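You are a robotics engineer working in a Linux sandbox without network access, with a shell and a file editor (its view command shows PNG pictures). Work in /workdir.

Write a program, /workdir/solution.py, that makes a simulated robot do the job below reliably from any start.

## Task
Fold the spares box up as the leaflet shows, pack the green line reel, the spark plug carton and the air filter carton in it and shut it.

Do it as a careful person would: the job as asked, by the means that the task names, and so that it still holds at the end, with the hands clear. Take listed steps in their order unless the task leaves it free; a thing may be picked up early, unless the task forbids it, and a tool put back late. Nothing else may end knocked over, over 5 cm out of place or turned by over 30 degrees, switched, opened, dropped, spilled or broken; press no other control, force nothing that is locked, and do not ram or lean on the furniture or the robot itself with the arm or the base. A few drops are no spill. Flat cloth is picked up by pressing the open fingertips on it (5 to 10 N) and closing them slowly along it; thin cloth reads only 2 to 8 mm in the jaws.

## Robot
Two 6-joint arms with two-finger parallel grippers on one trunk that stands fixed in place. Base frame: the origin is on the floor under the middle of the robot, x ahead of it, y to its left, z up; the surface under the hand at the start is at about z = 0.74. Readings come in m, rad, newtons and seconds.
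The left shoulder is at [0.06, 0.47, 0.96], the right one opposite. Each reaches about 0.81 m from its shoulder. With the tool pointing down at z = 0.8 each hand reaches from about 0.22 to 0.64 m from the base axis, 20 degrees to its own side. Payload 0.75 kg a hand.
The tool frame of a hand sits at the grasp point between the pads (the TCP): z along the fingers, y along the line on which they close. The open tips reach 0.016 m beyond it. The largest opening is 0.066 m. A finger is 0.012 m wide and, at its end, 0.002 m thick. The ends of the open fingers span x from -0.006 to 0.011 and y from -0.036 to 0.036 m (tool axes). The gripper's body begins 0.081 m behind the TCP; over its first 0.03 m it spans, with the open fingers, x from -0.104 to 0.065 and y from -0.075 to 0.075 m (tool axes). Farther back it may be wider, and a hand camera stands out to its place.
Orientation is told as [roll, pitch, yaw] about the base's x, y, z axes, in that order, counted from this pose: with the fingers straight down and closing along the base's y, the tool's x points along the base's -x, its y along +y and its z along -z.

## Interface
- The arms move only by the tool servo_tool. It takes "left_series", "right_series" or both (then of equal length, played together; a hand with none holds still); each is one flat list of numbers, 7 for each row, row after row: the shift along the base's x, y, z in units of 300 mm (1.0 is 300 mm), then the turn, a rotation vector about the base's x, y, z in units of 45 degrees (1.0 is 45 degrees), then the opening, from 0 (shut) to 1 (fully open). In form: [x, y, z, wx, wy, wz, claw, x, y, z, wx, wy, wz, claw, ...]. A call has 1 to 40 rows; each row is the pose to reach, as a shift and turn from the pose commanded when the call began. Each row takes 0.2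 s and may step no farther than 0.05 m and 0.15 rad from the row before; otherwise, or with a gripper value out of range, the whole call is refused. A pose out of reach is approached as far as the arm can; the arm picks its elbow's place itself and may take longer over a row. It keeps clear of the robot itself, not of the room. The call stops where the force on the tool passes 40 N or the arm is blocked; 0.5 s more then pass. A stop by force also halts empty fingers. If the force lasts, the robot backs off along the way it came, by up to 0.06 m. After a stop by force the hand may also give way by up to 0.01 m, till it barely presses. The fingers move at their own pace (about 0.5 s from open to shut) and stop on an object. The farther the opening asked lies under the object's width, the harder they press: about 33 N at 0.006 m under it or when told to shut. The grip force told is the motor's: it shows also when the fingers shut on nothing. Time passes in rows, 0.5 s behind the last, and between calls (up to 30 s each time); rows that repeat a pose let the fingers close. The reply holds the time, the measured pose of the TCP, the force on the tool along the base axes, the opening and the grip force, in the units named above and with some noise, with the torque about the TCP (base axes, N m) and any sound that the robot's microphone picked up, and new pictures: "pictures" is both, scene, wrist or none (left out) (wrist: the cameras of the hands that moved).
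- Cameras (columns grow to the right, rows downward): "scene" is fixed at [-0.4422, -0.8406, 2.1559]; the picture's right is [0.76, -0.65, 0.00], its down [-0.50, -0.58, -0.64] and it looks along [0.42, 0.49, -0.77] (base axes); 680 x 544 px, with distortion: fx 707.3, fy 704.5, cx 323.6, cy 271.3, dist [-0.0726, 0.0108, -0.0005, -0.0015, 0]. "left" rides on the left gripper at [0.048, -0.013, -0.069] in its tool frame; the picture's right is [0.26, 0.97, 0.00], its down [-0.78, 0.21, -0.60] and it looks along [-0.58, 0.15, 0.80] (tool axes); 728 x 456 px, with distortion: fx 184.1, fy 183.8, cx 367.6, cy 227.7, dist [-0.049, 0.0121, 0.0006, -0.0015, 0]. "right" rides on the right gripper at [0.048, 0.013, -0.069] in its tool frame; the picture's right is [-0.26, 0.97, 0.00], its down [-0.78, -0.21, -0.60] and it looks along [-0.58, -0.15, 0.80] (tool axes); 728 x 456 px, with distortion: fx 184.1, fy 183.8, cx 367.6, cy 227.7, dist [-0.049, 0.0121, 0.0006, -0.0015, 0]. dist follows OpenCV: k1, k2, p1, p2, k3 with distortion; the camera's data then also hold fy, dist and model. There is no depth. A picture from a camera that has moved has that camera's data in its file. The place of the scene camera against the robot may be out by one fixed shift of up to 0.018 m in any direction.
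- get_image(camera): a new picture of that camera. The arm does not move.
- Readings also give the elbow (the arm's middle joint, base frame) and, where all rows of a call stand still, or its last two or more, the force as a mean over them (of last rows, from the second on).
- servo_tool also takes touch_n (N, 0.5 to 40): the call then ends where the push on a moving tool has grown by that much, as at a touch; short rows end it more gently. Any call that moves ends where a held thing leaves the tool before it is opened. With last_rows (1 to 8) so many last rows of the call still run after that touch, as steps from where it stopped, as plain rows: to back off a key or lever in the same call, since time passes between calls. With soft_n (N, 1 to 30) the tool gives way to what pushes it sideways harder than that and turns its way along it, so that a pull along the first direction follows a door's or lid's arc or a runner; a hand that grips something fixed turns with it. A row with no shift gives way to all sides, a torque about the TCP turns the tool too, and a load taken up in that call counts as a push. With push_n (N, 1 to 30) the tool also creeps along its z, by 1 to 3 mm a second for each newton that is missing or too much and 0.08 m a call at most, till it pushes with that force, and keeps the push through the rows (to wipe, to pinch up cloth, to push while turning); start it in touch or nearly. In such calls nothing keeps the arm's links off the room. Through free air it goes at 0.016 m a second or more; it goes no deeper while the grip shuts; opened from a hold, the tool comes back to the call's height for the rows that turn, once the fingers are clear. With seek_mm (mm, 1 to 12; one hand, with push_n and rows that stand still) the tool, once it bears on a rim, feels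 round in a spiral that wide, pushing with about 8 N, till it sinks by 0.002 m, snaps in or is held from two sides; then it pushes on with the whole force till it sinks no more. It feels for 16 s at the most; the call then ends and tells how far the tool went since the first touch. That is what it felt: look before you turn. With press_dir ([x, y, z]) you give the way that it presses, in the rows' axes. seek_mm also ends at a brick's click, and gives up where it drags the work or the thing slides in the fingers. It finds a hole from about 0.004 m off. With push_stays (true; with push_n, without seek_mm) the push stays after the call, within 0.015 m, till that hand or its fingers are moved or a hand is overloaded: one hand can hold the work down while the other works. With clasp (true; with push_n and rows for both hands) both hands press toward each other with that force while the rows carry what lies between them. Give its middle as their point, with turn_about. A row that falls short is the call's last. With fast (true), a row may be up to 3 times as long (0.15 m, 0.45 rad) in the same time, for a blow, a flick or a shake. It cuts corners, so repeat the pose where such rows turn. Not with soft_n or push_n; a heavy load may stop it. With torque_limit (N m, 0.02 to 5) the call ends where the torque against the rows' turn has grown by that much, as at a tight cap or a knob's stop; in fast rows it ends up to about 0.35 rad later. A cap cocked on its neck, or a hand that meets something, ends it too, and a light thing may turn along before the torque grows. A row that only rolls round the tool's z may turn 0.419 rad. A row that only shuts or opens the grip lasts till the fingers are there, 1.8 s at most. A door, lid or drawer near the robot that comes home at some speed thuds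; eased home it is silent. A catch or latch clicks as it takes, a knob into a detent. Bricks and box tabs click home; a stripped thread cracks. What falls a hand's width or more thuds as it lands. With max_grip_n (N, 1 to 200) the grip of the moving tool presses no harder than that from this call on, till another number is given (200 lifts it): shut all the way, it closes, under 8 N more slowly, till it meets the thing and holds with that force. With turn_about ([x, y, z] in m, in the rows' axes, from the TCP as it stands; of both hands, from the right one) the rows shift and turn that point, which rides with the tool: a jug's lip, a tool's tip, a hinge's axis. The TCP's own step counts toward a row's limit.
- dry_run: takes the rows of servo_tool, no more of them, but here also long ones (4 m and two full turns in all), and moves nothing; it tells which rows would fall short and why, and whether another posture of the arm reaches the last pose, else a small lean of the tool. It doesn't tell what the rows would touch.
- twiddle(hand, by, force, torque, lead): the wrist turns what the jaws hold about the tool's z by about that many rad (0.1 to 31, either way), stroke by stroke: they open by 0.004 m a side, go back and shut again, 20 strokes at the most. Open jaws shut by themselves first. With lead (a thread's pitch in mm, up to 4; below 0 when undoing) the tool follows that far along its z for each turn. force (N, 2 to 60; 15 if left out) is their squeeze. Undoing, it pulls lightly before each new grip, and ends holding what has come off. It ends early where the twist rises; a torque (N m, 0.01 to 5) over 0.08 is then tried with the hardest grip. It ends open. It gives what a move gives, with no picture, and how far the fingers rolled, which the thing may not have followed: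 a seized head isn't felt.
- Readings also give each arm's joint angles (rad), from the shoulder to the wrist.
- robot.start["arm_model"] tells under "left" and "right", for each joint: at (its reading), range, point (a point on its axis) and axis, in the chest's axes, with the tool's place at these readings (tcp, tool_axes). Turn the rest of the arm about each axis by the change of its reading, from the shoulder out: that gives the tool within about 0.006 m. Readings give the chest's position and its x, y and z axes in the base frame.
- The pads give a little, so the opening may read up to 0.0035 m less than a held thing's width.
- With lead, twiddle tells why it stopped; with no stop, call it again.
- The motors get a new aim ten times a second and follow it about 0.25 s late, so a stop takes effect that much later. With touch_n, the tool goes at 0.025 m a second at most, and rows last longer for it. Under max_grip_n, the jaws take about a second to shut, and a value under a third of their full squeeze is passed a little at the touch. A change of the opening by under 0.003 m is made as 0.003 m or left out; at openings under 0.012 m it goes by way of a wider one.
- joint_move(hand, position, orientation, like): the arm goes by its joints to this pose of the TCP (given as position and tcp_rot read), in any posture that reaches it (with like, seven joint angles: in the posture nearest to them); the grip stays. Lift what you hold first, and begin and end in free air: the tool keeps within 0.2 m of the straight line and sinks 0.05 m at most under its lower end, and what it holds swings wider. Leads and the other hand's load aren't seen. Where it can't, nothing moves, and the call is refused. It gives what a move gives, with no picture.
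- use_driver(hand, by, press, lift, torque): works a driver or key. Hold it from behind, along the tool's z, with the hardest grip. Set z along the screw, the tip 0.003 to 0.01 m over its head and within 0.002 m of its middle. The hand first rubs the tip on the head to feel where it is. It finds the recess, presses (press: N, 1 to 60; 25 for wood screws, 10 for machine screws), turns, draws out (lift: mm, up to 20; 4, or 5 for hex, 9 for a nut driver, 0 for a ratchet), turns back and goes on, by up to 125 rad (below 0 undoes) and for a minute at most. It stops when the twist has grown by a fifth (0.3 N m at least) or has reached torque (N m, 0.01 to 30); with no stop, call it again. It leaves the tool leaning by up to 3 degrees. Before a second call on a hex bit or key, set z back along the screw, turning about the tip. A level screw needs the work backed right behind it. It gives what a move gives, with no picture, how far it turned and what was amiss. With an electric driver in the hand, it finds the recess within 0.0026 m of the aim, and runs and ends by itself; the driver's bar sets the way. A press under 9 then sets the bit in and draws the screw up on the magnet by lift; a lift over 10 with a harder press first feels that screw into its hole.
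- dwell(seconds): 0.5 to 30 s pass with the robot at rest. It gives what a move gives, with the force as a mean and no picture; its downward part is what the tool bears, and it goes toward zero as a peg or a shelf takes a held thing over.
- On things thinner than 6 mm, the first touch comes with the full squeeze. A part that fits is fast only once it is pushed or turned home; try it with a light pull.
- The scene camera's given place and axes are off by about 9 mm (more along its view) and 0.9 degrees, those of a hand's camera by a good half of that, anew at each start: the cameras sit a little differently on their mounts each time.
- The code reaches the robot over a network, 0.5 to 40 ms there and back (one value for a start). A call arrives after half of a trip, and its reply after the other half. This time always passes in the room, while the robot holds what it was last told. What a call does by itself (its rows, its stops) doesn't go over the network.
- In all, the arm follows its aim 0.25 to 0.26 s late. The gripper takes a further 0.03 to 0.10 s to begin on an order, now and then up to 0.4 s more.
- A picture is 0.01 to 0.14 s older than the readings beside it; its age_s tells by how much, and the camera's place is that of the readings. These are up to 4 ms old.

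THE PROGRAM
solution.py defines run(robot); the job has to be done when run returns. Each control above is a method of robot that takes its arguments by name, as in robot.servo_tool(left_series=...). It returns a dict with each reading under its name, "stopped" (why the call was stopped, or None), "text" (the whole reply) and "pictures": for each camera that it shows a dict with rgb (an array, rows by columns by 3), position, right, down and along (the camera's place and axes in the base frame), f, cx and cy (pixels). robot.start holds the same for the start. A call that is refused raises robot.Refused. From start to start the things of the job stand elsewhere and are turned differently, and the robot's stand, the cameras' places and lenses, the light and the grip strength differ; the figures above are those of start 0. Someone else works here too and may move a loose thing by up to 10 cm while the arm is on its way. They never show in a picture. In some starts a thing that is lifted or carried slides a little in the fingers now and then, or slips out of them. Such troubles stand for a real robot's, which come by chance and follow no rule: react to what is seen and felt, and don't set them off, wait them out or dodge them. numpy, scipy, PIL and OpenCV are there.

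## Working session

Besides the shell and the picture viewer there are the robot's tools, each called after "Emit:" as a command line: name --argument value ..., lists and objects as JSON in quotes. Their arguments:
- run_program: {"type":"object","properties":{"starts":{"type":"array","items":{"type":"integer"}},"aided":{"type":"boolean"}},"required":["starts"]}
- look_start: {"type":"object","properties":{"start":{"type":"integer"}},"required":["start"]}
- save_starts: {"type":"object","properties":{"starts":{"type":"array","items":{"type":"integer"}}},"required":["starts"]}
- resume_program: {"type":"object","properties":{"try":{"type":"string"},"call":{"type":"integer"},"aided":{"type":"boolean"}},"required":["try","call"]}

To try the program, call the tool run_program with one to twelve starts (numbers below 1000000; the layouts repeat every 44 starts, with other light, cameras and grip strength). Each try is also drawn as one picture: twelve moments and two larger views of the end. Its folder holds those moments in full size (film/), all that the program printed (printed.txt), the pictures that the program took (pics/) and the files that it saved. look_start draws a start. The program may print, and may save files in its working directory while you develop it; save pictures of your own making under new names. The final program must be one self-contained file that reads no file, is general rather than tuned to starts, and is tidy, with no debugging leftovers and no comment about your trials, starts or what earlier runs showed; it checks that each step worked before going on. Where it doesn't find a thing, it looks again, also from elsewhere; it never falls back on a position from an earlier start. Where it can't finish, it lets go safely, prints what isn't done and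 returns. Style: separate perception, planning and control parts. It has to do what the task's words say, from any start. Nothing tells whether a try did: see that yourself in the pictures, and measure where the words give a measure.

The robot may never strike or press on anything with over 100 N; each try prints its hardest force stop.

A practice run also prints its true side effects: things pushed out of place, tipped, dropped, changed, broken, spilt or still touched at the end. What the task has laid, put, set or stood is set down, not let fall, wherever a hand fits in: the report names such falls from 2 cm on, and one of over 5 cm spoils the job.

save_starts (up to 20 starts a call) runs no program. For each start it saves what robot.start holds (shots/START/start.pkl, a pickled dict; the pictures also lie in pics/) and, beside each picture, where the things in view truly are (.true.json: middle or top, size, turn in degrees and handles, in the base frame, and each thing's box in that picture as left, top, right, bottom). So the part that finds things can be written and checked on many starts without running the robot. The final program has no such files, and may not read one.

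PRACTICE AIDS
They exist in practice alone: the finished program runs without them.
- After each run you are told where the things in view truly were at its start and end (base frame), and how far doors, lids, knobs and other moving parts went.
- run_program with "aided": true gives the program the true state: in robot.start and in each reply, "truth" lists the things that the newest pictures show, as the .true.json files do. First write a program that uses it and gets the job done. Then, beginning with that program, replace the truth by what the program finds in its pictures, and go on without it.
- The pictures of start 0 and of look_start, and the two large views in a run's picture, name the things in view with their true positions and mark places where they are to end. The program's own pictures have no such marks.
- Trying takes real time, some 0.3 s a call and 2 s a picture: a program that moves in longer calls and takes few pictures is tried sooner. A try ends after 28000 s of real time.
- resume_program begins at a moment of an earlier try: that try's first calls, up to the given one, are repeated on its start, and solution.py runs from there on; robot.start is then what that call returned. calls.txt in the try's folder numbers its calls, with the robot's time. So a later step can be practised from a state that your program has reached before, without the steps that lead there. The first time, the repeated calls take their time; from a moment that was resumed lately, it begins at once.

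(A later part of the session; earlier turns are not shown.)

```bash
cd /workdir; sed -n 420,440p p/5_job.py; cat p/4_control.py
```

```text
        rig.move({'left': [step.guide(82, 46, 40, 17), step.guide(95, 60, 40, 17)]}, step=6, loose=True)
        rig.move({'right': [step.pressing(91, 12)] * 2}, step=5)
        if not step.is_down(rig.tip('right'), 85):
            raise Trouble('the flap rests on the front wall')
        rig.move({'left': [step.guide(80, 75, 30), step.on_top(70)]})
        rig.move({'left': [step.on_top(48, 12)] * 3}, step=5)
        rig.move({'right': [step.pressing(91, 0), raised(step.pressing(91, 0), 60)]}, step=15)
        rig.move({'left': [step.on_top(48), step.on_top(100)]}, step=10)
        rig.rest(*HANDS)
        rig.dwell(5)
        self.check(step)


def run(robot):
    job = Job(robot)
    job.carry_out(job.tasks())


# ======================================================================================================
# Control: the arms
# ======================================================================================================

Row = namedtuple('Row', 'aim width posture')


class Arm:
    """Keeps track of one arm, and turns wanted postures into commands that make up for friction and sag."""

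    SLACK = vec(5, 10.5, 8, 3.3, 2.6, 6.3) * 1e-3
    SAG, SAG_RANGE = vec(0, -15, -8, 1, 0, 0) * 1e-3, vec(8, 16, 16, 10, 10, 10) * 1e-3

    def __init__(self, hand, start):
        self.hand, self.kinematics = hand, Kinematics(start, hand)
        self.read(start)
        self.command, self.aim, self.opening = self.pose, self.q, min(self.width, FULL_OPENING)
        self.heading, self.sag = np.zeros(6), self.SAG
        self.astray = True

    def read(self, reply):
        turn = Rotation.from_euler('xyz', reply[self.hand + '_tcp_rot']).as_matrix()
        self.pose = frame(turn @ TOOL_DOWN, reply[self.hand + '_position'])
        self.q = self.kinematics.solve(self.pose, np.array(reply[self.hand + '_joint angles'])[Kinematics.USED])[0]
        self.width, self.load = reply[self.hand + '_width'] / MM, reply[self.hand + '_contact_force'][2]

    def path(self, targets, joint_error, step, turn):
        """The rows that lead through ways given in the base frame. A push takes the aim beyond the posture."""
        kinematics, rows = self.kinematics, []
        q, pose, width, wound = self.aim, kinematics.forward(self.aim), self.opening, self.aim - self.q
        for target in targets:
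            goal, miss = kinematics.posture(target.pose, q + joint_error)
            if miss > 0.006:
                raise Trouble(f'the {self.hand} hand cannot reach far enough')
            goal_wound = kinematics.wind_up(goal, target.force)
            goal = goal - joint_error + goal_wound
            goal_pose, start, change = kinematics.forward(goal), q, np.abs(goal - q)
            (distance, angle), by_joints = gap(pose, goal_pose), change[5] > 0.8
            angle = max(angle, change[5] + by_joints * change[:5].max())
            count = int(np.ceil(max(1, distance / step, angle / turn)))
            for share in np.arange(1, count + 1) / count:
                blend, straight = mix(start, goal, share), between(pose, goal_pose, share)
                turned = kinematics.forward(blend) if by_joints else straight
                q = kinematics.solve(frame(turned[:3, :3], straight[:3, 3]), blend)[0]
                rows.append(Row(q, mix(width, target.width, share), q - mix(wound, goal_wound, share)))
            pose, width, wound = goal_pose, target.width, goal_wound
        return rows

    def still(self):
        return Row(self.aim, self.opening, self.q)

    def pushing(self, force):
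        """Rows that leave a hand where it touches something, and bring its push to this force."""
        goal = self.q + self.kinematics.wind_up(self.q, force)
        return [Row(mix(self.aim, goal, share), self.opening, self.q) for share in sweep(0, 1, 0.2)]

    def series(self, rows):
        """The numbers for servo_tool; the arm is then taken to be at the last row."""
        numbers, origin = [], self.command
        for aim, width, _ in rows:
            self.heading = np.clip(self.heading + (aim - self.aim) / 1.5e-3, -1, 1)
            self.aim, self.opening, self.command = aim, width, self.command_for(aim)
            numbers += [*(self.command[:3, 3] - origin[:3, 3]) / 0.3,
                        *rotvec(self.command[:3, :3] @ origin[:3, :3].T) / (np.pi / 4), width / FULL_OPENING]
        return [float(number) for number in numbers]

    def command_for(self, q):
        lowest, highest = self.kinematics.limits.T
        return self.kinematics.forward(np.clip(q + self.sag + self.SLACK * self.heading, lowest + 0.015, highest - 0.015))

    def learn_sag(self, before):
        """After a move through free air, joints that slid, or stuck short of their aim, tell their sag."""
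        error = self.q - self.aim
        telling = ((self.q - before) * self.heading > 1.5e-3) | (error * self.heading < 0)
        sag = self.sag - 0.5 * telling * (np.abs(self.heading) > 0.9) * np.clip(error, -0.02, 0.02)
        self.sag = np.clip(sag, self.SAG - self.SAG_RANGE, self.SAG + self.SAG_RANGE)


class Mirror:
    """The robot's mirror image: y is turned over, and left and right change places."""

    POINT, TURN = vec(1, -1, 1), vec(-1, 1, -1)

    def __init__(self, robot):
        self.robot, self.Refused, start = robot, robot.Refused, robot.start
        self.start = {**self.reflect(start), 'chest position': start['chest position'] * self.POINT,
                      'chest axes': self.axes(start['chest axes']), 'arm_model': {}}
        for hand, model in start['arm_model'].items():
            self.start['arm_model'][OTHER[hand]] = {
                **model, 'point': model['point'] * self.POINT, 'axis': model['axis'] * self.TURN,
                'tcp': model['tcp'] * self.POINT, 'tool_axes': self.axes(model['tool_axes'])}

    def axes(self, axes):
        return axes * np.outer(self.POINT, self.POINT)

    def picture(self, picture):
        return {**picture, 'rgb': picture['rgb'][:, ::-1], 'cx': picture['rgb'].shape[1] - 1 - picture['cx'],
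                'dist': picture['dist'] * vec(1, 1, 1, -1, 1), 'right': picture['right'] * self.TURN,
                **{name: picture[name] * self.POINT for name in ('position', 'down', 'along')}}

    def reflect(self, reply):
        factors = {'position': self.POINT, 'tcp_rot': self.TURN, 'contact_force': self.POINT, 'width': 1, 'joint angles': 1}
        readings = {f'{OTHER[hand]}_{name}': reply[f'{hand}_{name}'] * factor
                    for hand in HANDS for name, factor in factors.items() if f'{hand}_{name}' in reply}
        pictures = {OTHER[hand]: self.picture(picture)
                    for hand, picture in reply.get('pictures', {}).items() if hand in HANDS}
        return {**reply, **readings, 'pictures': pictures}

    def servo_tool(self, left_series=(), right_series=(), **options):
        for name, series in (('right_series', left_series), ('left_series', right_series)):
            if series:
                options[name] = (np.reshape(series, (-1, 7)) * np.r_[self.POINT, self.TURN, 1]).ravel().tolist()
        return self.reflect(self.robot.servo_tool(**options))

    def joint_move(self, hand, position, orientation, like):
        return self.reflect(self.robot.joint_move(hand=OTHER[hand], position=(position * self.POINT).tolist(),
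                                                  orientation=(orientation * self.TURN).tolist(), like=like))

    def get_image(self, camera):
        return self.reflect(self.robot.get_image(camera=OTHER[camera]))

    def dwell(self, seconds):
        return self.reflect(self.robot.dwell(seconds=seconds))


class Rig:
    """Both arms and their cameras. Ways are in the box frame unless another base is given."""

    WORLD = np.eye(4)

    def __init__(self, robot):
        self.robot, self.belief, self.table, self.holder, self.clicks = robot, Belief(), None, None, 0
        self.arms = {hand: Arm(hand, robot.start) for hand in HANDS}
        self.cameras = {hand: Camera(hand, arm.kinematics, robot.start['pictures'][hand], arm.pose)
                        for hand, arm in self.arms.items()}

    def call(self, method, hands, **arguments):
        """Calls the robot. If it stops short, the hands' commanded poses are no longer known exactly."""
        try:
            reply = getattr(self.robot, method)(**arguments)
        except self.robot.Refused as refusal:
            problem = str(refusal)
        else:
            problem = reply['stopped'] or ('a pose is out of reach' if 'out of reach' in reply['text'] else None)
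            self.clicks += str(reply.get('heard')).count('click')
            for arm in self.arms.values():
                arm.read(reply)
                if reply['stopped']:
                    arm.command, arm.astray = arm.pose, True
        if problem:
            for hand in hands:
                self.arms[hand].astray = True
            raise Slipped(problem) if 'left the tool' in problem else Trouble(problem)

    def dwell(self, seconds):
        self.call('dwell', (), seconds=seconds)

    def picture(self, hand):
        return View(self.robot.get_image(camera=hand)['pictures'][hand], self.cameras[hand], self.arms[hand].q)

    def look(self, *hands, outcomes=(), credit=50):
        views = [self.picture(hand) for hand in hands]
        self.belief = track_box(self.belief, views, self.table, outcomes, credit)
        return views

    def tool(self, hand):
        arm = self.arms[hand]
        return arm.kinematics.forward(arm.q + self.belief.joint_error(hand))

    def tip(self, hand, finger=0):
        """A fingertip's place in the box frame."""
        point = TIP + vec(0, finger * self.arms[hand].width / 2, 0) * MM
        return apply(inverse(self.belief.box) @ self.tool(hand), point) / MM

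    def move(self, ways, base=None, step=30, turn=0.11, free=False, loose=False, hold=None, **options):
        """Takes each hand through its ways, by so many mm and rad a row. Free says that it touches nothing, loose
        that the card may slip from between the fingers. Hold is a new force for the hand that holds the box."""
        base = self.belief.box if base is None else base
        paths = {hand: self.arms[hand].path([in_frame(base, target) for target in targets],
                                            self.belief.joint_error(hand), step * MM, turn)
                 for hand, targets in ways.items()}
        if hold is not None:
            paths[self.holder] = self.arms[self.holder].pushing(base[:3, :3] @ hold)
        count = max(map(len, paths.values()))
        paths = {hand: rows + rows[-1:] * (count - len(rows)) for hand, rows in paths.items()}
        self.keep_apart(paths, count)
        first = 0
        while first < count:
            before = {hand: self.arms[hand].q for hand in paths}
            series = {hand + '_series': self.arms[hand].series(rows[first:first + 40]) for hand, rows in paths.items()}
            try:
                self.call('servo_tool', paths, pictures='none', **series, **options)
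                first += 40
            except Slipped as stop:
                if not loose:
                    raise
                row = int(re.search(r'row (\d+)', str(stop))[1])
                paths = {hand: paths.get(hand, [arm.still()] * count) for hand, arm in self.arms.items()}
                paths = {hand: rows + rows[-1:] for hand, rows in paths.items()}
                first, count = first + row, count + 1
            for hand in paths if free else ():
                self.arms[hand].learn_sag(before[hand])

    def keep_apart(self, paths, count):
        def bulk(hand, row):
            arm = self.arms[hand]
            _, width, posture = paths[hand][row] if hand in paths else arm.still()
            return arm_spheres(arm.kinematics, posture + self.belief.joint_error(hand), width)

        gaps = [clearance(bulk('left', row), bulk('right', row)) for row in range(count)]
        if min(gaps) < min(gaps[0], 0) - 0.003:
            raise Trouble('the hands would meet')

    def settle(self, hand, target, base=None):
        """Moves through free air, and makes up for what the hand falls short."""
        goal, arm = (self.belief.box if base is None else base) @ target.pose, self.arms[hand]
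        self.move({hand: [target]}, base, free=True)
        for _ in range(2):
            distance, angle = gap(self.tool(hand), goal)
            if distance < 0.8 * MM and angle < 0.008:
                break
            arm.aim, arm.heading = arm.q, np.zeros(6)
            self.move({hand: [target]}, base, free=True)

    def set_fingers(self, hand, width, rows=3, **options):
        arm = self.arms[hand]
        arm.opening = width
        series = {hand + '_series': arm.series([arm.still()] * rows)}
        self.call('servo_tool', [hand], pictures='none', **series, **options)
        return arm.width

    def jump(self, hand, q):
        """Goes to a posture by the joints, which also makes the commanded pose known."""
        arm = self.arms[hand]
        command, like = arm.command_for(q), np.zeros(7)
        like[Kinematics.USED] = q
        self.call('joint_move', [hand], hand=hand, position=command[:3, 3].tolist(), like=like.tolist(),
                  orientation=Rotation.from_matrix(command[:3, :3] @ TOOL_DOWN).as_euler('xyz').tolist())
        arm.command, arm.aim, arm.astray = command, q, False

    def land(self, ways, base=None):
        """Brings each hand down on what lies under its way, until it bears on it."""
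        self.move({hand: [raised(target, 11)] for hand, target in ways.items()}, base, free=True)
        for height in (3, -1, -5):
            self.move({hand: [raised(target, height)] for hand, target in ways.items()}, base, step=5)
            ways = {hand: target for hand, target in ways.items() if self.arms[hand].load < 7}
            if not ways:
                break

    def press(self, hand, target):
        """Comes down on the card and holds it there until the hand is sent to rest."""
        self.land({hand: target})
        self.holder = hand
        for share in (0.6, 1):
            self.move({}, hold=target.force * share)

    def here(self, hand):
        return Way(self.tool(hand), self.arms[hand].opening, np.zeros(3))

    def let_go(self, *hands, height=75):
        """Eases the hands' push and takes them straight up."""
        self.holder = None if self.holder in hands else self.holder
        self.move({hand: [raised(self.here(hand), z) for z in (2, 2, height)] for hand in hands}, self.WORLD, step=20)
        for hand in hands:
            if self.arms[hand].astray:
                self.jump(hand, self.arms[hand].q)

    def lift(self, hand, height=75, width=None):
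        """Goes straight up from wherever the hand is commanded to be."""
        arm = self.arms[hand]
        arm.opening = arm.opening if width is None else width
        self.holder = None if hand == self.holder else self.holder
        rows = [(0, 0, z * MM / 0.3, 0, 0, 0, arm.opening / FULL_OPENING) for z in (0, 0, *sweep(0, height, 25))]
        self.call('servo_tool', [hand], pictures='none', **{hand + '_series': np.ravel(rows).tolist()})
        arm.heading = np.sign(np.linalg.solve(arm.kinematics.jacobian(arm.q)[1], vec(0, 0, 1, 0, 0, 0)))
        self.jump(hand, arm.q)

    def is_low(self, hand):
        return apply(self.arms[hand].pose, TIP)[2] < TABLE + 0.1

    def rest(self, *hands, focus=0):
        for hand in hands:
            if self.arms[hand].astray:
                self.lift(hand, 75 if self.is_low(hand) else 0)
            if hand == self.holder:
                self.let_go(hand)
            self.move({hand: [rest_way(hand, self.belief.place, focus)]}, self.WORLD, free=True, max_grip_n=200)

    def arrive(self, hand, hover, outcomes=()):
        """Goes to a place over the box and looks at it from there."""
        for _ in range(2):
            box = self.belief.box
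            self.move({hand: [hover]}, free=True)
            self.look(hand, outcomes=outcomes)
            shift = gap(box @ hover.pose, self.belief.box @ hover.pose)[0]
            if shift > 0.035:
                raise Trouble('the box has moved')
            if shift < 0.012:
                break
```

```bash
cd /workdir; sed -n 1,330p p/3_planning.py
```

```text
# ======================================================================================================
# Planning: the fingers' ways for each fold, where the box has to lie, and how to move the spares
# ======================================================================================================

Way = namedtuple('Way', 'pose width force')


def stance(yaw=0, lean=0, tilt=0):
    """A hand that points down, turned by yaw. Lean tips its top away from its camera's side, about the line on
    which the fingers close; tilt tips it along that line, so that the finger of the same sign is the lower."""
    return Rotation.from_euler('yxz', (lean, -tilt, yaw), degrees=True).as_matrix() @ TOOL_DOWN


def way(point, rotation, width=0, finger=0, force=(0, 0, 0)):
    """The fingertips' middle, or the tip of finger 1 or -1, at a point, pushing with a force (N)."""
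    tip = TIP + vec(0, finger * width / 2, 0) * MM
    return Way(frame(rotation, vec(*point) * MM - rotation @ tip), width, vec(*force))


def raised(target, height, width=None):
    pose = frame(origin=UP * height * MM) @ target.pose
    return Way(pose, target.width if width is None else width, np.zeros(3))


def in_frame(base, target):
    return Way(base @ target.pose, target.width, base[:3, :3] @ target.force)


def sweep(first, last, step):
    return np.linspace(first, last, int(np.ceil(abs(last - first) / step)) + 1)[1:]


Hold = namedtuple('Hold', 'hand way')


def hold(hand, point, lean, width=60, force=(0, 0, -24)):
    """A hand that keeps the box in place with its two fingertips, leaning to its own side."""
    return Hold(hand, way(point + UP * 4 * sin(lean), stance(90 * OWN_SIDE[hand], lean), width, force=force))


class Step:
    """A step of the folding: who works and who holds, the angles that it should leave and the least that will do."""

    hand, hold, result, least = 'right', None, {}, {}

    @property
    def name(self):
        return next(iter(self.result))

    @property
    def focus(self):
        return {'near': -1, 'far': 1}.get(self.name.split()[0], 0)

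    def done(self, angles):
        return all(angles[name] >= angle for name, angle in self.least.items())

    def outcomes(self):
        """The sets of angles that the step may leave, whether it worked or not; the likeliest comes first."""
        return [self.result] + [{self.name: angle} for angle in range(0, 103, 3)]

    def key_ways(self):
        return []

    def needs(self):
        """The hands' poses for which there must be room."""
        return [(self.hand, target) for target in self.key_ways()] + [self.hold]


class Flick(Step):
    """Lifts a flat panel: one finger presses against its cut edge and carries that up along its arc.

    The finger's place is given as its distance out from the hinge and its height."""

    LIFT, ENOUGH = 52, 6.5

    def __init__(self, hinge, out, length, rotation):
        self.hinge, self.out, self.length, self.rotation = vec(*hinge), vec(*out), length, rotation
        self.finger = np.sign(rotation[:2, 1] @ self.out)

    def at(self, distance, height, push=0, press=0, width=FULL_OPENING):
        return way((*(self.hinge + self.out * distance), height), self.rotation, width, self.finger,
                   (*(-self.out * push), -press))

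    def hover(self):
        return self.at(self.length, 65)

    def place_of(self, tip):
        return (tip[:2] - self.hinge) @ self.out, tip[2]

    def counter(self, push):
        """The holding hand's force; the table's friction takes the rest of the push."""
        return self.hold.way.force + vec(*self.out, 0) * 0.6 * push

    def preload(self, distance, floor, push):
        """The push is built up with the tip firmly on the table, along which it then slides to the edge."""
        return [self.at(distance - 1, floor, push * share, push - relief)
                for share, relief in ((0.3, 7), (1, 3), (1, 3), (1, 5), (1, 7), (1, 8.5), (1, 8.5))]

    def lifting(self, edge, touch, push):
        """The arc of the edge, begun from where the finger touches it."""
        start = np.degrees(np.arcsin(edge[1] / self.length))
        return [self.at(*(touch + self.length * vec(cos(a) - cos(start), sin(a) - sin(start))), push)
                for a in sweep(start, self.LIFT, 4)]

    def leaving(self):
        return [self.at(self.length + 4, self.length * sin(self.LIFT)), self.hover()]


class Bend(Flick):
    """A panel that is flicked up and then swept far over, since card springs back by two fifths."""

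    def __init__(self, crease, hinge, out, length, rotation, holder, peak, result, least):
        super().__init__(hinge, out, length, rotation)
        self.crease, self.hold, self.peak = crease, holder, peak
        self.result, self.least, self.radius = {crease: result}, {crease: least}, length - 9

    def edge(self, angles):
        angle = max(angles[self.crease], 0)
        return self.length * cos(angle) + FACE * sin(angle), self.length * sin(angle)

    def lifted_outcomes(self):
        return [{self.crease: angle} for angle in range(0, 70, 2)]

    def on_face(self, angle, pushing=1):
        width = np.interp(angle, (90, 130), (FULL_OPENING, 30))
        return self.at(self.radius * cos(angle) + FACE * sin(angle), self.radius * sin(angle) - FACE * cos(angle),
                       5 * sin(angle) * pushing, max(-6 * cos(angle), 0) * pushing, width)

    def sweep_over(self, angles, peak):
        distance, height = self.edge(angles)
        low, start = max(height - 12, 0), max(angles[self.crease], 0)
        rising = [self.at(self.length * cos(a), min(self.radius, self.length * sin(a) - height + low), 5)
                  for a in np.arange(start, 86, 8)]
        return [self.at(distance + 5, low), self.at(distance, low, 2)] + rising + [
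            self.on_face(a) for a in sweep(80, peak, 10)]

    def let_go(self, peak):
        free = self.result[self.crease] - 12
        outside = self.length * cos(free) + 3
        return [self.on_face(a, 0) for a in sweep(peak, free, 20)] + [self.at(outside, 42), self.at(outside, 80)]

    def key_ways(self):
        return [self.at(self.length + 5, 0, 13), self.on_face(self.peak)]


class Side(Bend):
    """A side wall. Far over, its ears meet the flat end walls and are bent outward."""

    def __init__(self, word, holder, tilt, peak):
        s = 1 if word == 'far' else -1
        super().__init__(f'{word} side', (81.5 * s, -45), (s, 0), 45.5, stance(-90, 15, tilt * s), holder, peak, 84, 74)
        self.ears = f'{word} front ear', f'{word} back ear'

    def outcomes(self):
        return [{**option, **dict.fromkeys(self.ears, ear)} for option in super().outcomes()
                for ear in ((-7, -22, -37) if 80 < option[self.crease] < 100 else (0,))]


class Ear(Step):
    """An ear, gripped by its faces and swung far round its crease."""

    OPENING = 56

    def __init__(self, word, end, holder):
        self.side, self.crease, self.hold = f'{word} side', f'{word} {end} ear', holder
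        self.u, self.v = 1 if word == 'far' else -1, 1 if end == 'front' else -1
        self.hand, self.grip, self.peak, result, least = {
            'front': ('left', (25, 33), 152, 86, 72), 'back': ('right', (30, 42), 168, 93, 87)}[end]
        self.result, self.least = {self.crease: result}, {self.crease: least}
        self.rotation = rot((0, self.u * np.pi / 2, 0)) @ stance(-90 * self.u * self.v)
        self.shoulder = unit(vec(min(-0.6 * self.u, 0), OWN_SIDE[self.hand], 0))

    def at(self, side, angle, width=0):
        place = panel_frames({self.side: side, self.crease: angle})[self.crease]
        point = apply(place, vec(self.u * (81.5 + self.grip[0]), self.v * (68.3 + self.grip[1]), 0) * MM) / MM
        upright = place[:3, :3] @ self.rotation
        return way(point, upright @ rot((0, np.radians(14) * (upright[:, 0] @ -self.shoulder), 0)), width)

    def outcomes(self):
        return super().outcomes() + [{self.crease: angle} for angle in range(-40, 0, 8)]

    def key_ways(self):
        return [self.at(86, 8, self.OPENING)] + [self.at(86, angle) for angle in (45, 90, 125, self.peak)]


class FrontWall(Flick):
    """The front wall is raised and its inner wall rolled over the ears, pinched there, and pressed home.

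    A crease softens once it has been bent far, and then takes up all further bending. So the inner wall is first
    gripped by its faces and led along a way that bends its own crease, and then the front wall's."""

    ENOUGH, PARTS, CREASED = 11, ('front', 'top', 'inner'), (32, 5, 48)
    hand, hold = 'left', hold('right', (0, -50, FACE), 28)
    result, least = {'front': 90, 'top': 90, 'inner': 90}, {'front': 84, 'top': 75}

    def __init__(self):
        super().__init__((0, 120), (0, 1), 45, stance(tilt=12))

    def bent(self, *angles):
        return dict(zip(self.PARTS, angles))

    def edge(self, angles):
        _, v, z = panel_point('inner', angles, 0, 165)
        return v - self.hinge[1], max(z, 0)

    def lifted_outcomes(self):
        return [self.bent(*angle * vec(0.04, 0.2, 0.76)) for angle in range(0, 50, 3)]

    def outcomes(self):
        creased = [self.bent(front, top, inner) for front in range(0, 71, 8) for top, inner in (
            (5, 25), (5, 37), (5, 49), (5, 61), (22, 5), (22, 40), (22, 69), (45, 65), (65, 5), (82, 8))]
        return [self.result, self.bent(*self.CREASED)] + creased + self.lifted_outcomes()[::2]

    @staticmethod
    def is_creased(angles):
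        return angles['front'] > 16 and angles['inner'] > 28

    def gripping(self, angles, width=0, distance=18, force=(0, 0, 0)):
        _, v, z = panel_point('inner', self.bent(*angles), 0, 123.5 + distance)
        return way((0, v, z), stance(tilt=90 - sum(angles)), width, force=force)

    def graspable(self, angles):
        """If the inner wall is still low, the lower finger will wedge it up this far."""
        front, top, inner = (angles[name] for name in self.PARTS)
        return front, top, max(inner, 48 - front - top)

    def reaching(self, angles):
        """From above to where the outer finger is under the edge, and on to the grip."""
        hover, grip = (self.gripping(self.graspable(angles), *pose) for pose in ((FULL_OPENING, 72), (30, 19)))
        distance, height = self.edge(angles)
        under = [way((0, self.hinge[1] + distance + out, max(height - 14, 4)), grip.pose[:3, :3], FULL_OPENING, 1)
                 for out in (10, -5 * (height < 35))]
        return [hover, *under, grip]

    def creasing(self):
        """The push keeps the narrow top strip flat on the table while the inner wall is turned up."""
        return ([self.gripping((0, 0, 48))] + [self.gripping((0, 0, inner), force=(0, 9, -15)) for inner in sweep(41, 108, 7)]
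                + [self.gripping((front, 0, 108 - front), force=(0, -6 * sin(front), -5 * sin(front)))
                   for front in sweep(0, 70, 7)])

    def releasing(self):
        return [self.gripping((36, 4, 54), *grip) for grip in ((0, 18), (34, 18), (34, 18), (34, 70))]

    @staticmethod
    def roller(v, z, tilt, outer=0, press=0):
        """The inner finger at (v, z) with the outer one as far out as given."""
        width = np.clip((outer - v) / cos(tilt), 0, 64)
        return way((40, v, z), stance(0, 15, tilt), width, -1, (0, 0, -press))

    def on_inner(self, front, inner, off=0):
        """Close to the inner wall's crease, where a push raises the front wall rather than bending that crease."""
        _, v, z = panel_point('inner', {'front': front, 'top': 3 + front / 12, 'inner': inner}, 0, 141, -2.4 - off)
        return self.roller(v, z, 30, v + np.interp(front, (40, 70), (0, 52)))

    def entry(self, angles):
        """From above to behind the inner wall."""
        behind = self.on_inner(angles['front'], angles['inner'] + angles['top'] - 6, 14)
        return [raised(behind, 45), behind]

    def rise(self, angles):
        return [self.on_inner(front, max(angles['inner'], 55)) for front in np.linspace(angles['front'], 90, 9)]

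    def roll(self):
        return [self.roller(*point) for point in ((48, 55, 30, 82), (43, 48, 30, 77), (41, 40, 30, 75, 2),
                                                  (44, 32, 28, 74, 3), (51, 25, 25, 74, 4))]

    @staticmethod
    def pinch():
        """The hand comes upright with its fingers told to shut on the double wall."""
        return [way((40, 73, 16), stance(0, 15, tilt), width, 1, (0, 0, -press))._replace(width=0)
                for tilt, press, width in ((25, 5, 18), (25, 5, 18), (15, 8, 13), (5, 10, 9), (0, 8, 9))]

    @staticmethod
    def on_ridge(height, press=0, width=0):
        return way((-55, 66, height), stance(-90, 15, -8), width, force=(0, -0.1 * press, -press))

    def key_ways(self):
        return [self.at(self.length + 5, 0, 13), self.gripping((70, 0, 38)), self.roll()[2], self.pinch()[-1]]

    def needs(self):
        return super().needs() + [('right', self.on_ridge(47, 30))]


def on_lid(back, lid, distance, tilt, off=0, push=0, press=0):
    """The shut right fingertips on the lid's outside, at a distance from its hinge."""
    point = panel_point('lid', {'back': back, 'lid': lid}, 0, -116.5 - distance, -FACE - off)
    return way(point, stance(tilt=-tilt), force=(0, push, -press))


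class BackWall(Step):
    """The lid is lifted by its flap. The fingers then get in under it and lever the back wall up."""

    hold = hold('left', (0, 66, 48), 38, 50, (0, -4, -15))
    result, least = {'back': 46, 'lid': 29}, {'back': 30}

    def outcomes(self):
        return [self.result] + [{'back': back, 'lid': lid} for back in range(0, 49, 8) for lid in range(0, 43, 6)]

    @staticmethod
    def round_lid(angles):
        return [on_lid(angles['back'], angles['lid'], *point) for point in ((175, 35, -35), (160, 45, 20))]

    @staticmethod
    def on_flap(angles, lid, width=0, beyond=0, give=0):
        bent = {'back': angles['back'], 'lid': lid, 'flap': angles['flap'] - give}
        point = panel_point('flap', bent, 0, -263.5 - beyond)
        return way(point, stance(tilt=angles['back'] + lid + angles['flap'] - 90), width)

    def lift(self, angles):
        return [self.on_flap(angles, lid, give=lid / 4) for lid in sweep(angles['lid'], 60, 5)]

    def lower(self, angles):
        return ([self.on_flap(angles, lid) for lid in (48, 38, 28)] + [self.on_flap(angles, 28, 24)] * 2
                + [self.on_flap(angles, 28, 24, 46)])

    @staticmethod
    def creep_under(angles):
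        """On the way down the lid rests on the fingers' flank; their tips would drag on it."""
        lid = min(angles['lid'], 45)
        return [on_lid(*point) for point in ((angles['back'], lid, 120, 45, 14), (2, max(lid, 35), 115, 45, 6),
                                             (4, 48, 110, 47), (6, 47, 75, 48), (6, 46, 35, 48))]

    @staticmethod
    def lever():
        return [on_lid(back, np.interp(back, (50, 90), (54, 48)), 35, 48, 0, 5 * sin(back + 25), -5 * cos(back + 25))
                for back in sweep(2, 92, 7)]

    @staticmethod
```

```bash
cd /workdir; sed -n 331,600p p/3_planning.py
```

```text
    def let_go():
        return [on_lid(back, lid, 35, 48) for back, lid in ((75, 45), (60, 42), (45, 36))] + [on_lid(45, 36, 70, 48, 15)]

    def key_ways(self):
        flat = {'back': 0, 'lid': 0, 'flap': 66}
        return [self.on_flap(flat, 0, 22), self.on_flap(flat, 60), self.creep_under(flat)[-1], self.lever()[-1]]

    def needs(self):
        packing = [('left', way((u, v, 6), stance(90, 14))) for u, v, _ in SLOTS.values()]
        return super().needs() + packing + [('right', Shut.pressing(91, 12)), ('left', Shut.on_top(48))]


class Shut(Step):
    """The right hand pushes the lid over; the left one straddles the front wall and guides the flap in."""

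    GRIP = 40
    result, least = {'back': 90, 'lid': 90}, {'back': 82, 'lid': 83}

    def outcomes(self):
        return [self.result] + [{'back': back, 'lid': lid} for back in range(45, 91, 9) for lid in range(36, 86, 6)]

    @staticmethod
    def guide(v, z, tilt, width=0):
        return way((0, v, z), stance(tilt=tilt), width, 1)

    def approach(self, angles, off):
        return on_lid(angles['back'], angles['lid'], self.GRIP, 48, off)

    def swing(self, angles):
        backs = np.r_[angles['back'], sweep(min(angles['back'], 90), 91, 7)]
        lids = np.maximum(angles['lid'], np.interp(backs, (49, 70, 78, 85, 91), (40, 45, 48, 53, 61)))
        return [on_lid(back, lid, self.GRIP, np.interp(back, (62, 91), (48, 44)), push=np.interp(back, (49, 70), (0, 2)))
                for back, lid in zip(backs, lids)]

    @classmethod
    def pressing(cls, lid, press):
        return on_lid(91, lid, cls.GRIP, 41, push=3, press=press)

    def is_down(self, tip, lid):
        return tip[2] < panel_point('lid', {'back': 90, 'lid': lid}, 0, -116.5 - self.GRIP, -FACE)[2]

    @staticmethod
    def on_top(height, press=0):
        return way((0, 52, height), stance(tilt=30), force=(0, 0, -press))


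def wing(word, s, holder, tilt):
    return Bend(f'{word} wing', (77 * s, -180), (s, 0), 38, stance(-90, 14, tilt * s), holder,
                peak=155, result=95, least=86)


FOLDS = [
    Side('far', hold('left', (-45, -38, FACE), 28), tilt=12, peak=152),
    Side('near', hold('left', (25, -32, FACE), 33, 44), tilt=8, peak=144),
    Ear('far', 'front', hold('right', (0, -45, FACE), 25, force=(0, 0, -18))),
    Ear('near', 'front', hold('right', (0, -45, FACE), 25, force=(0, 0, -18))),
    FrontWall(),
    Ear('far', 'back', hold('left', (-25, 13, FACE), 25, 40, (0, 0, -18))),
    Ear('near', 'back', hold('left', (25, 13, FACE), 25, 40, (0, 0, -18))),
    wing('far', 1, hold('left', (-25, -152, FACE), 33), 12),
    wing('near', -1, hold('left', (15, -152, FACE), 33, 48), 8),
    Bend('flap', (0, -249.5), (0, -1), 36.8, stance(tilt=-12), hold('left', (0, -135, FACE), 33),
         peak=112, result=65, least=54),
    BackWall(),
]


class Room:
    """Tells how much room there is for the box and the hands, on this table and within the arms' reach."""

    REACH = 0.585
    BENCH_CORNER = 0.165, 0.835
    LEAFLET_SLOPE, LEAFLET_TOP = 0.55, 0.27

    def __init__(self, table, kinematics):
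        self.table, self.kinematics = table, kinematics

    def for_hand(self, hand, target, places, height):
        """The least margin (m) of a way, for each place (x, y, yaw) of the frame in which it is given."""
        spheres = hand_spheres(target.pose, target.width)
        xy, z, radius = placed(places, spheres), spheres[:, 2] + height, spheres[:, 3]
        shoulder = self.kinematics[hand].shoulder
        reach = self.REACH - np.hypot(np.linalg.norm(xy[:, -1] - shoulder[:2], axis=1), z[-1] - shoulder[2])
        x_over, z_over = xy[..., 0] - self.BENCH_CORNER[0], z - self.BENCH_CORNER[1]
        bench = np.where(z_over > 0, np.hypot(np.maximum(x_over, 0), z_over), x_over) - radius - 0.013
        foot = xy - np.outer(z - TABLE, (self.LEAFLET_SLOPE, 0))
        beside_leaflet = (xy[..., 0] > 0.42) & (foot[..., 0] > 0.36) & (z - radius < TABLE + self.LEAFLET_TOP)
        leaflet = np.where(beside_leaflet, self.table.obstacle_distance(foot) - radius - 0.004, 1)
        on_table = np.where(z < TABLE + 0.012, self.table.rim_distance(xy) - 0.006, 1)
        return np.min([reach, bench.min(1), leaflet.min(1), on_table.min(1)], 0)

    def for_step(self, step, angles, places, spares):
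        card = folded(angles)[::5]
        xy = placed(places, card)
        margins = [np.where(xy[..., 0] > 0.3, self.table.obstacle_distance(xy) - 0.004, 1).min(1),
                   self.table.rim_distance(xy).min(1)]
        margins += [np.linalg.norm(xy - spare[:2, 3], axis=2).min(1) - 0.045 for spare in spares.values()]
        return np.min(margins + [self.for_hand(*need, places, TABLE + FACE * MM) for need in step.needs()], 0)

    def place_for(self, steps, angles, place, spares):
        """Where the box should lie for the first of the steps and for as many more as can be; None if it may stay."""
        places = np.r_[place[None], grid(np.arange(0.3, 0.46, 0.005), np.arange(-0.1, 0.09, 0.01),
                                         np.radians(np.arange(-14, 15, 2)))]
        margin = self.for_step(steps[0], angles, places, spares)
        if margin[0] >= min(0, margin.max() - 0.005):
            return None
        for step, following in zip(steps, steps[1:]):
            angles = {**angles, **step.result}
            further = np.minimum(margin, self.for_step(following, angles, places, spares))
            if further.max() < 0.008:
                break
            margin = further
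        effort = np.abs(places[:, 2]) + np.linalg.norm((places - place)[:, :2], axis=1)
        return places[np.argmax(np.minimum(margin, 0.03) - 0.02 * effort)]

    def front_line(self, steps, angles, place):
        """How far to the left the card will reach while it is folded."""
        farthest = placed(place[None], folded(angles))[..., 1].max()
        for k, step in enumerate(steps):
            better = self.place_for(steps[k:], angles, place, {})
            place = place if better is None else better
            farthest = max(farthest, placed(place[None], folded(angles))[..., 1].max())
            angles = {**angles, **step.result}
        return farthest

    def drag_stance(self, hand, points):
        """A stance that leans towards the shoulder by as much as it takes to reach all these points."""
        farthest = max(self.kinematics[hand].shoulder[:2] - points[:, :2], key=np.linalg.norm)
        lean = np.arcsin(np.clip((np.linalg.norm(farthest) - self.REACH + 0.02) / 0.223, sin(15), sin(50)))
        return rot(np.cross(UP, (*unit(farthest), 0)) * lean) @ TOOL_DOWN


def drag_spots(angles):
    """Where the two hands press on the card to slide it."""
    lies_flat = max(angles[name] for name in ('front', 'top', 'inner')) < 5
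    return {'left': vec(0, 140 if lies_flat else 5, FACE), 'right': vec(0, -165, FACE)}


def rest_way(hand, place, focus):
    """Where a hand waits, with a view of the box's near side (focus -1), its middle or its far side (1)."""
    x = np.clip(place[0] + np.interp(focus, (-1, 0, 1), (-0.035, -0.01, 0.03)), 0.3, 0.44)
    y = max(place[1] + 0.17, 0.12) if hand == 'left' else np.clip(place[1] - 0.22, -0.28, -0.15)
    lean = np.interp(focus, (-1, 0, 1), (20, 8, 0))
    return way(vec(x, y, TABLE + 0.17) / MM, stance(0, lean, 15 * OWN_SIDE[hand]), FULL_OPENING)


def aside_way(hand):
    """Where a hand waits while the other one works on its side of the table."""
    return way(vec(0.34, 0.43 * OWN_SIDE[hand], TABLE + 0.2) / MM, stance(), FULL_OPENING)


def survey_way(hand, far):
    point = vec(0.44 if far else 0.3, 0.15 if hand == 'left' else -0.18, TABLE + 0.2)
    return way(point / MM, stance(lean=-15 * far), FULL_OPENING)


def seeking_ways(near):
    """Hands and their places from which to look for a spare, first those next to where it was last seen."""
    spots = (0.33, 0.2), (0.44, 0.2), (0.27, 0.12), (0.38, 0.3), (0.48, 0.09), (0.38, 0.05), (0.3, 0.42), (0.36, -0.2)
    return [('left' if y > 0 else 'right', way(vec(x, y, TABLE + 0.21) / MM, stance(lean=-10), FULL_OPENING))
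            for x, y in sorted(spots, key=lambda spot: np.linalg.norm(spot - near))]


SLOTS = {REEL: (-30, -27, 0), PLUG: (36, -5, 90), FILTER: (-30, 23, 0)}


def is_packed(box, name, spare):
    """Whether a spare lies in the box, clear of the walls and of where the wings and the flap come down."""
    hull = apply(inverse(box) @ spare, spare_hull(name)) / MM
    return np.abs(hull[:, 0]).max() < 72 and -62 < hull[:, 1].min() and hull[:, 1].max() < 54


Carry = namedtuple('Carry', 'hand name grip size target')


class Carrier:
    """Chooses how a hand takes a spare, so that it fits in both where it takes it and where it puts it."""

    def __init__(self, room, belief, spares, name):
        self.room, self.box, self.name, self.here = room, belief.box, name, spares[name]
        inward = np.cross(UP, OUTLINE_ALONG)
        sheets = [folded(belief.angles, OUTLINE + inward * depth * MM)[::2] for depth in (0, 15)]
        self.card = apply(belief.box, np.concatenate(sheets))
        self.others = {other: place for other, place in spares.items() if other != name}
        self.obstacles = as_spheres(np.concatenate([self.card[self.card[:, 2] > TABLE + 0.008]] + [
            apply(place, spare_hull(other)) for other, place in self.others.items()]))

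    def grips(self):
        """Ways of holding the spare, in its own frame, each with the size between the fingers; the plainest first."""
        length, width, _ = SIZES[self.name]
        yaws = {REEL: np.arange(0, 360, 30), PLUG: (0, 180), FILTER: (0, 90, 180, 270)}[self.name]
        choices = grid(yaws, np.arange(-42, 43, 7), (0, -7, 7))
        for yaw, lean, tilt in sorted(choices, key=lambda choice: abs(choice[1] - 7) + 4 * abs(choice[2])):
            rotation, size = stance(yaw, lean, tilt), length if yaw % 180 else width
            yield way((*(rotation[:2, 2] * 6), 6 + 5 * sin(abs(lean))), rotation, min(size + 24, FULL_OPENING)), size

    def fits(self, hand, target):
        for height in (0, 30, 60):
            lifted = raised(target, height)
            spheres = hand_spheres(lifted.pose, target.width)
            if (self.room.for_hand(hand, lifted, np.zeros((1, 3)), 0)[0] < 0.002
                    or (spheres[:, 2] - spheres[:, 3])[FINGER_SPHERES:].min() < TABLE + 0.008
                    or clearance(spheres, self.obstacles) < 0.003):
                return False
        arm = self.room.kinematics[hand]
        q, miss = arm.posture(target.pose, arm.home)
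        return miss < MM and abs(q[5]) < 2.9

    def fitting_grips(self, hand, place):
        return ((grip, size) for grip, size in self.grips() if self.fits(hand, in_frame(place, grip)))

    def plan(self, hand, targets):
        """A carry to the first of the target frames that can be served, or None."""
        turns = [frame(rot(UP * turn)) for turn in np.radians(np.arange(0, 360, 30 if self.name == REEL else 180))]
        grips = list(islice(self.fitting_grips(hand, self.here), 40))
        for target in targets if grips else ():
            turned = sorted((target @ turn for turn in turns), key=lambda place: gap(place, self.here)[1])
            for (grip, size), place in product(grips, turned):
                if self.fits(hand, in_frame(place, grip._replace(width=size + 10))):
                    return Carry(hand, self.name, grip, size, place)
        return None

    def in_box(self):
        """A carry to the spare's own slot, or else to a free place in the box near it."""
        shifts = grid(np.arange(-84, 85, 6), np.arange(-60, 61, 6), (0,) if self.name == REEL else (0, 90))
        shifts = shifts[np.argsort(np.linalg.norm(shifts * (1, 1, 0.2), axis=1))]
        places = (self.box @ level_frame(u * MM, v * MM, np.radians(yaw), FACE * MM)
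                  for u, v, yaw in SLOTS[self.name] + shifts)
        hull = spare_hull(self.name)
        free = (place for place in places if is_packed(self.box, self.name, place)
                and clearance(as_spheres(apply(place, hull)), self.obstacles) > 0.004)
        return self.plan('left', islice(free, 30))

    def on_table(self, spots, costs):
        """A few distinct frames at free ones of these spots, the cheapest first."""
        table = self.room.table
        margins = [table.rim_distance(spots) - 0.045, table.obstacle_distance(spots) - 0.05,
                   np.linalg.norm(spots[:, None] - self.card[:, :2], axis=2).min(1) - 0.06]
        margins += [np.linalg.norm(spots - place[:2, 3], axis=1) - 0.085 for place in self.others.values()]
        costs = costs - 10 * np.minimum(np.min(margins, 0), 0)
        for _ in range(8):
            best = spots[np.argmin(costs)]
            for turn in (0, np.pi / 2):
                yield level_frame(*best, rotvec(self.here[:3, :3])[2] + turn, TABLE)
            costs[np.linalg.norm(spots - best, axis=1) < 0.025] = np.inf

    def beyond(self, line):
        """A carry to the table on the left of a line in y."""
        spots = grid(np.arange(0.26, 0.56, 0.01), np.arange(line, 0.6, 0.01))
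        costs = np.linalg.norm(spots - self.here[:2, 3], axis=1) + np.abs(spots[:, 0] - 0.38)
        return self.plan('left', self.on_table(spots, costs))

    def within_reach(self):
        """A carry by the right hand to where the left one can take the spare."""
        spots = grid(np.arange(0.26, 0.56, 0.01), np.arange(-0.3, 0.1, 0.01))
        places = self.on_table(spots, np.linalg.norm(spots - self.room.kinematics['left'].shoulder[:2], axis=1))
        return self.plan('right', (place for place in places if any(self.fitting_grips('left', place))))
```

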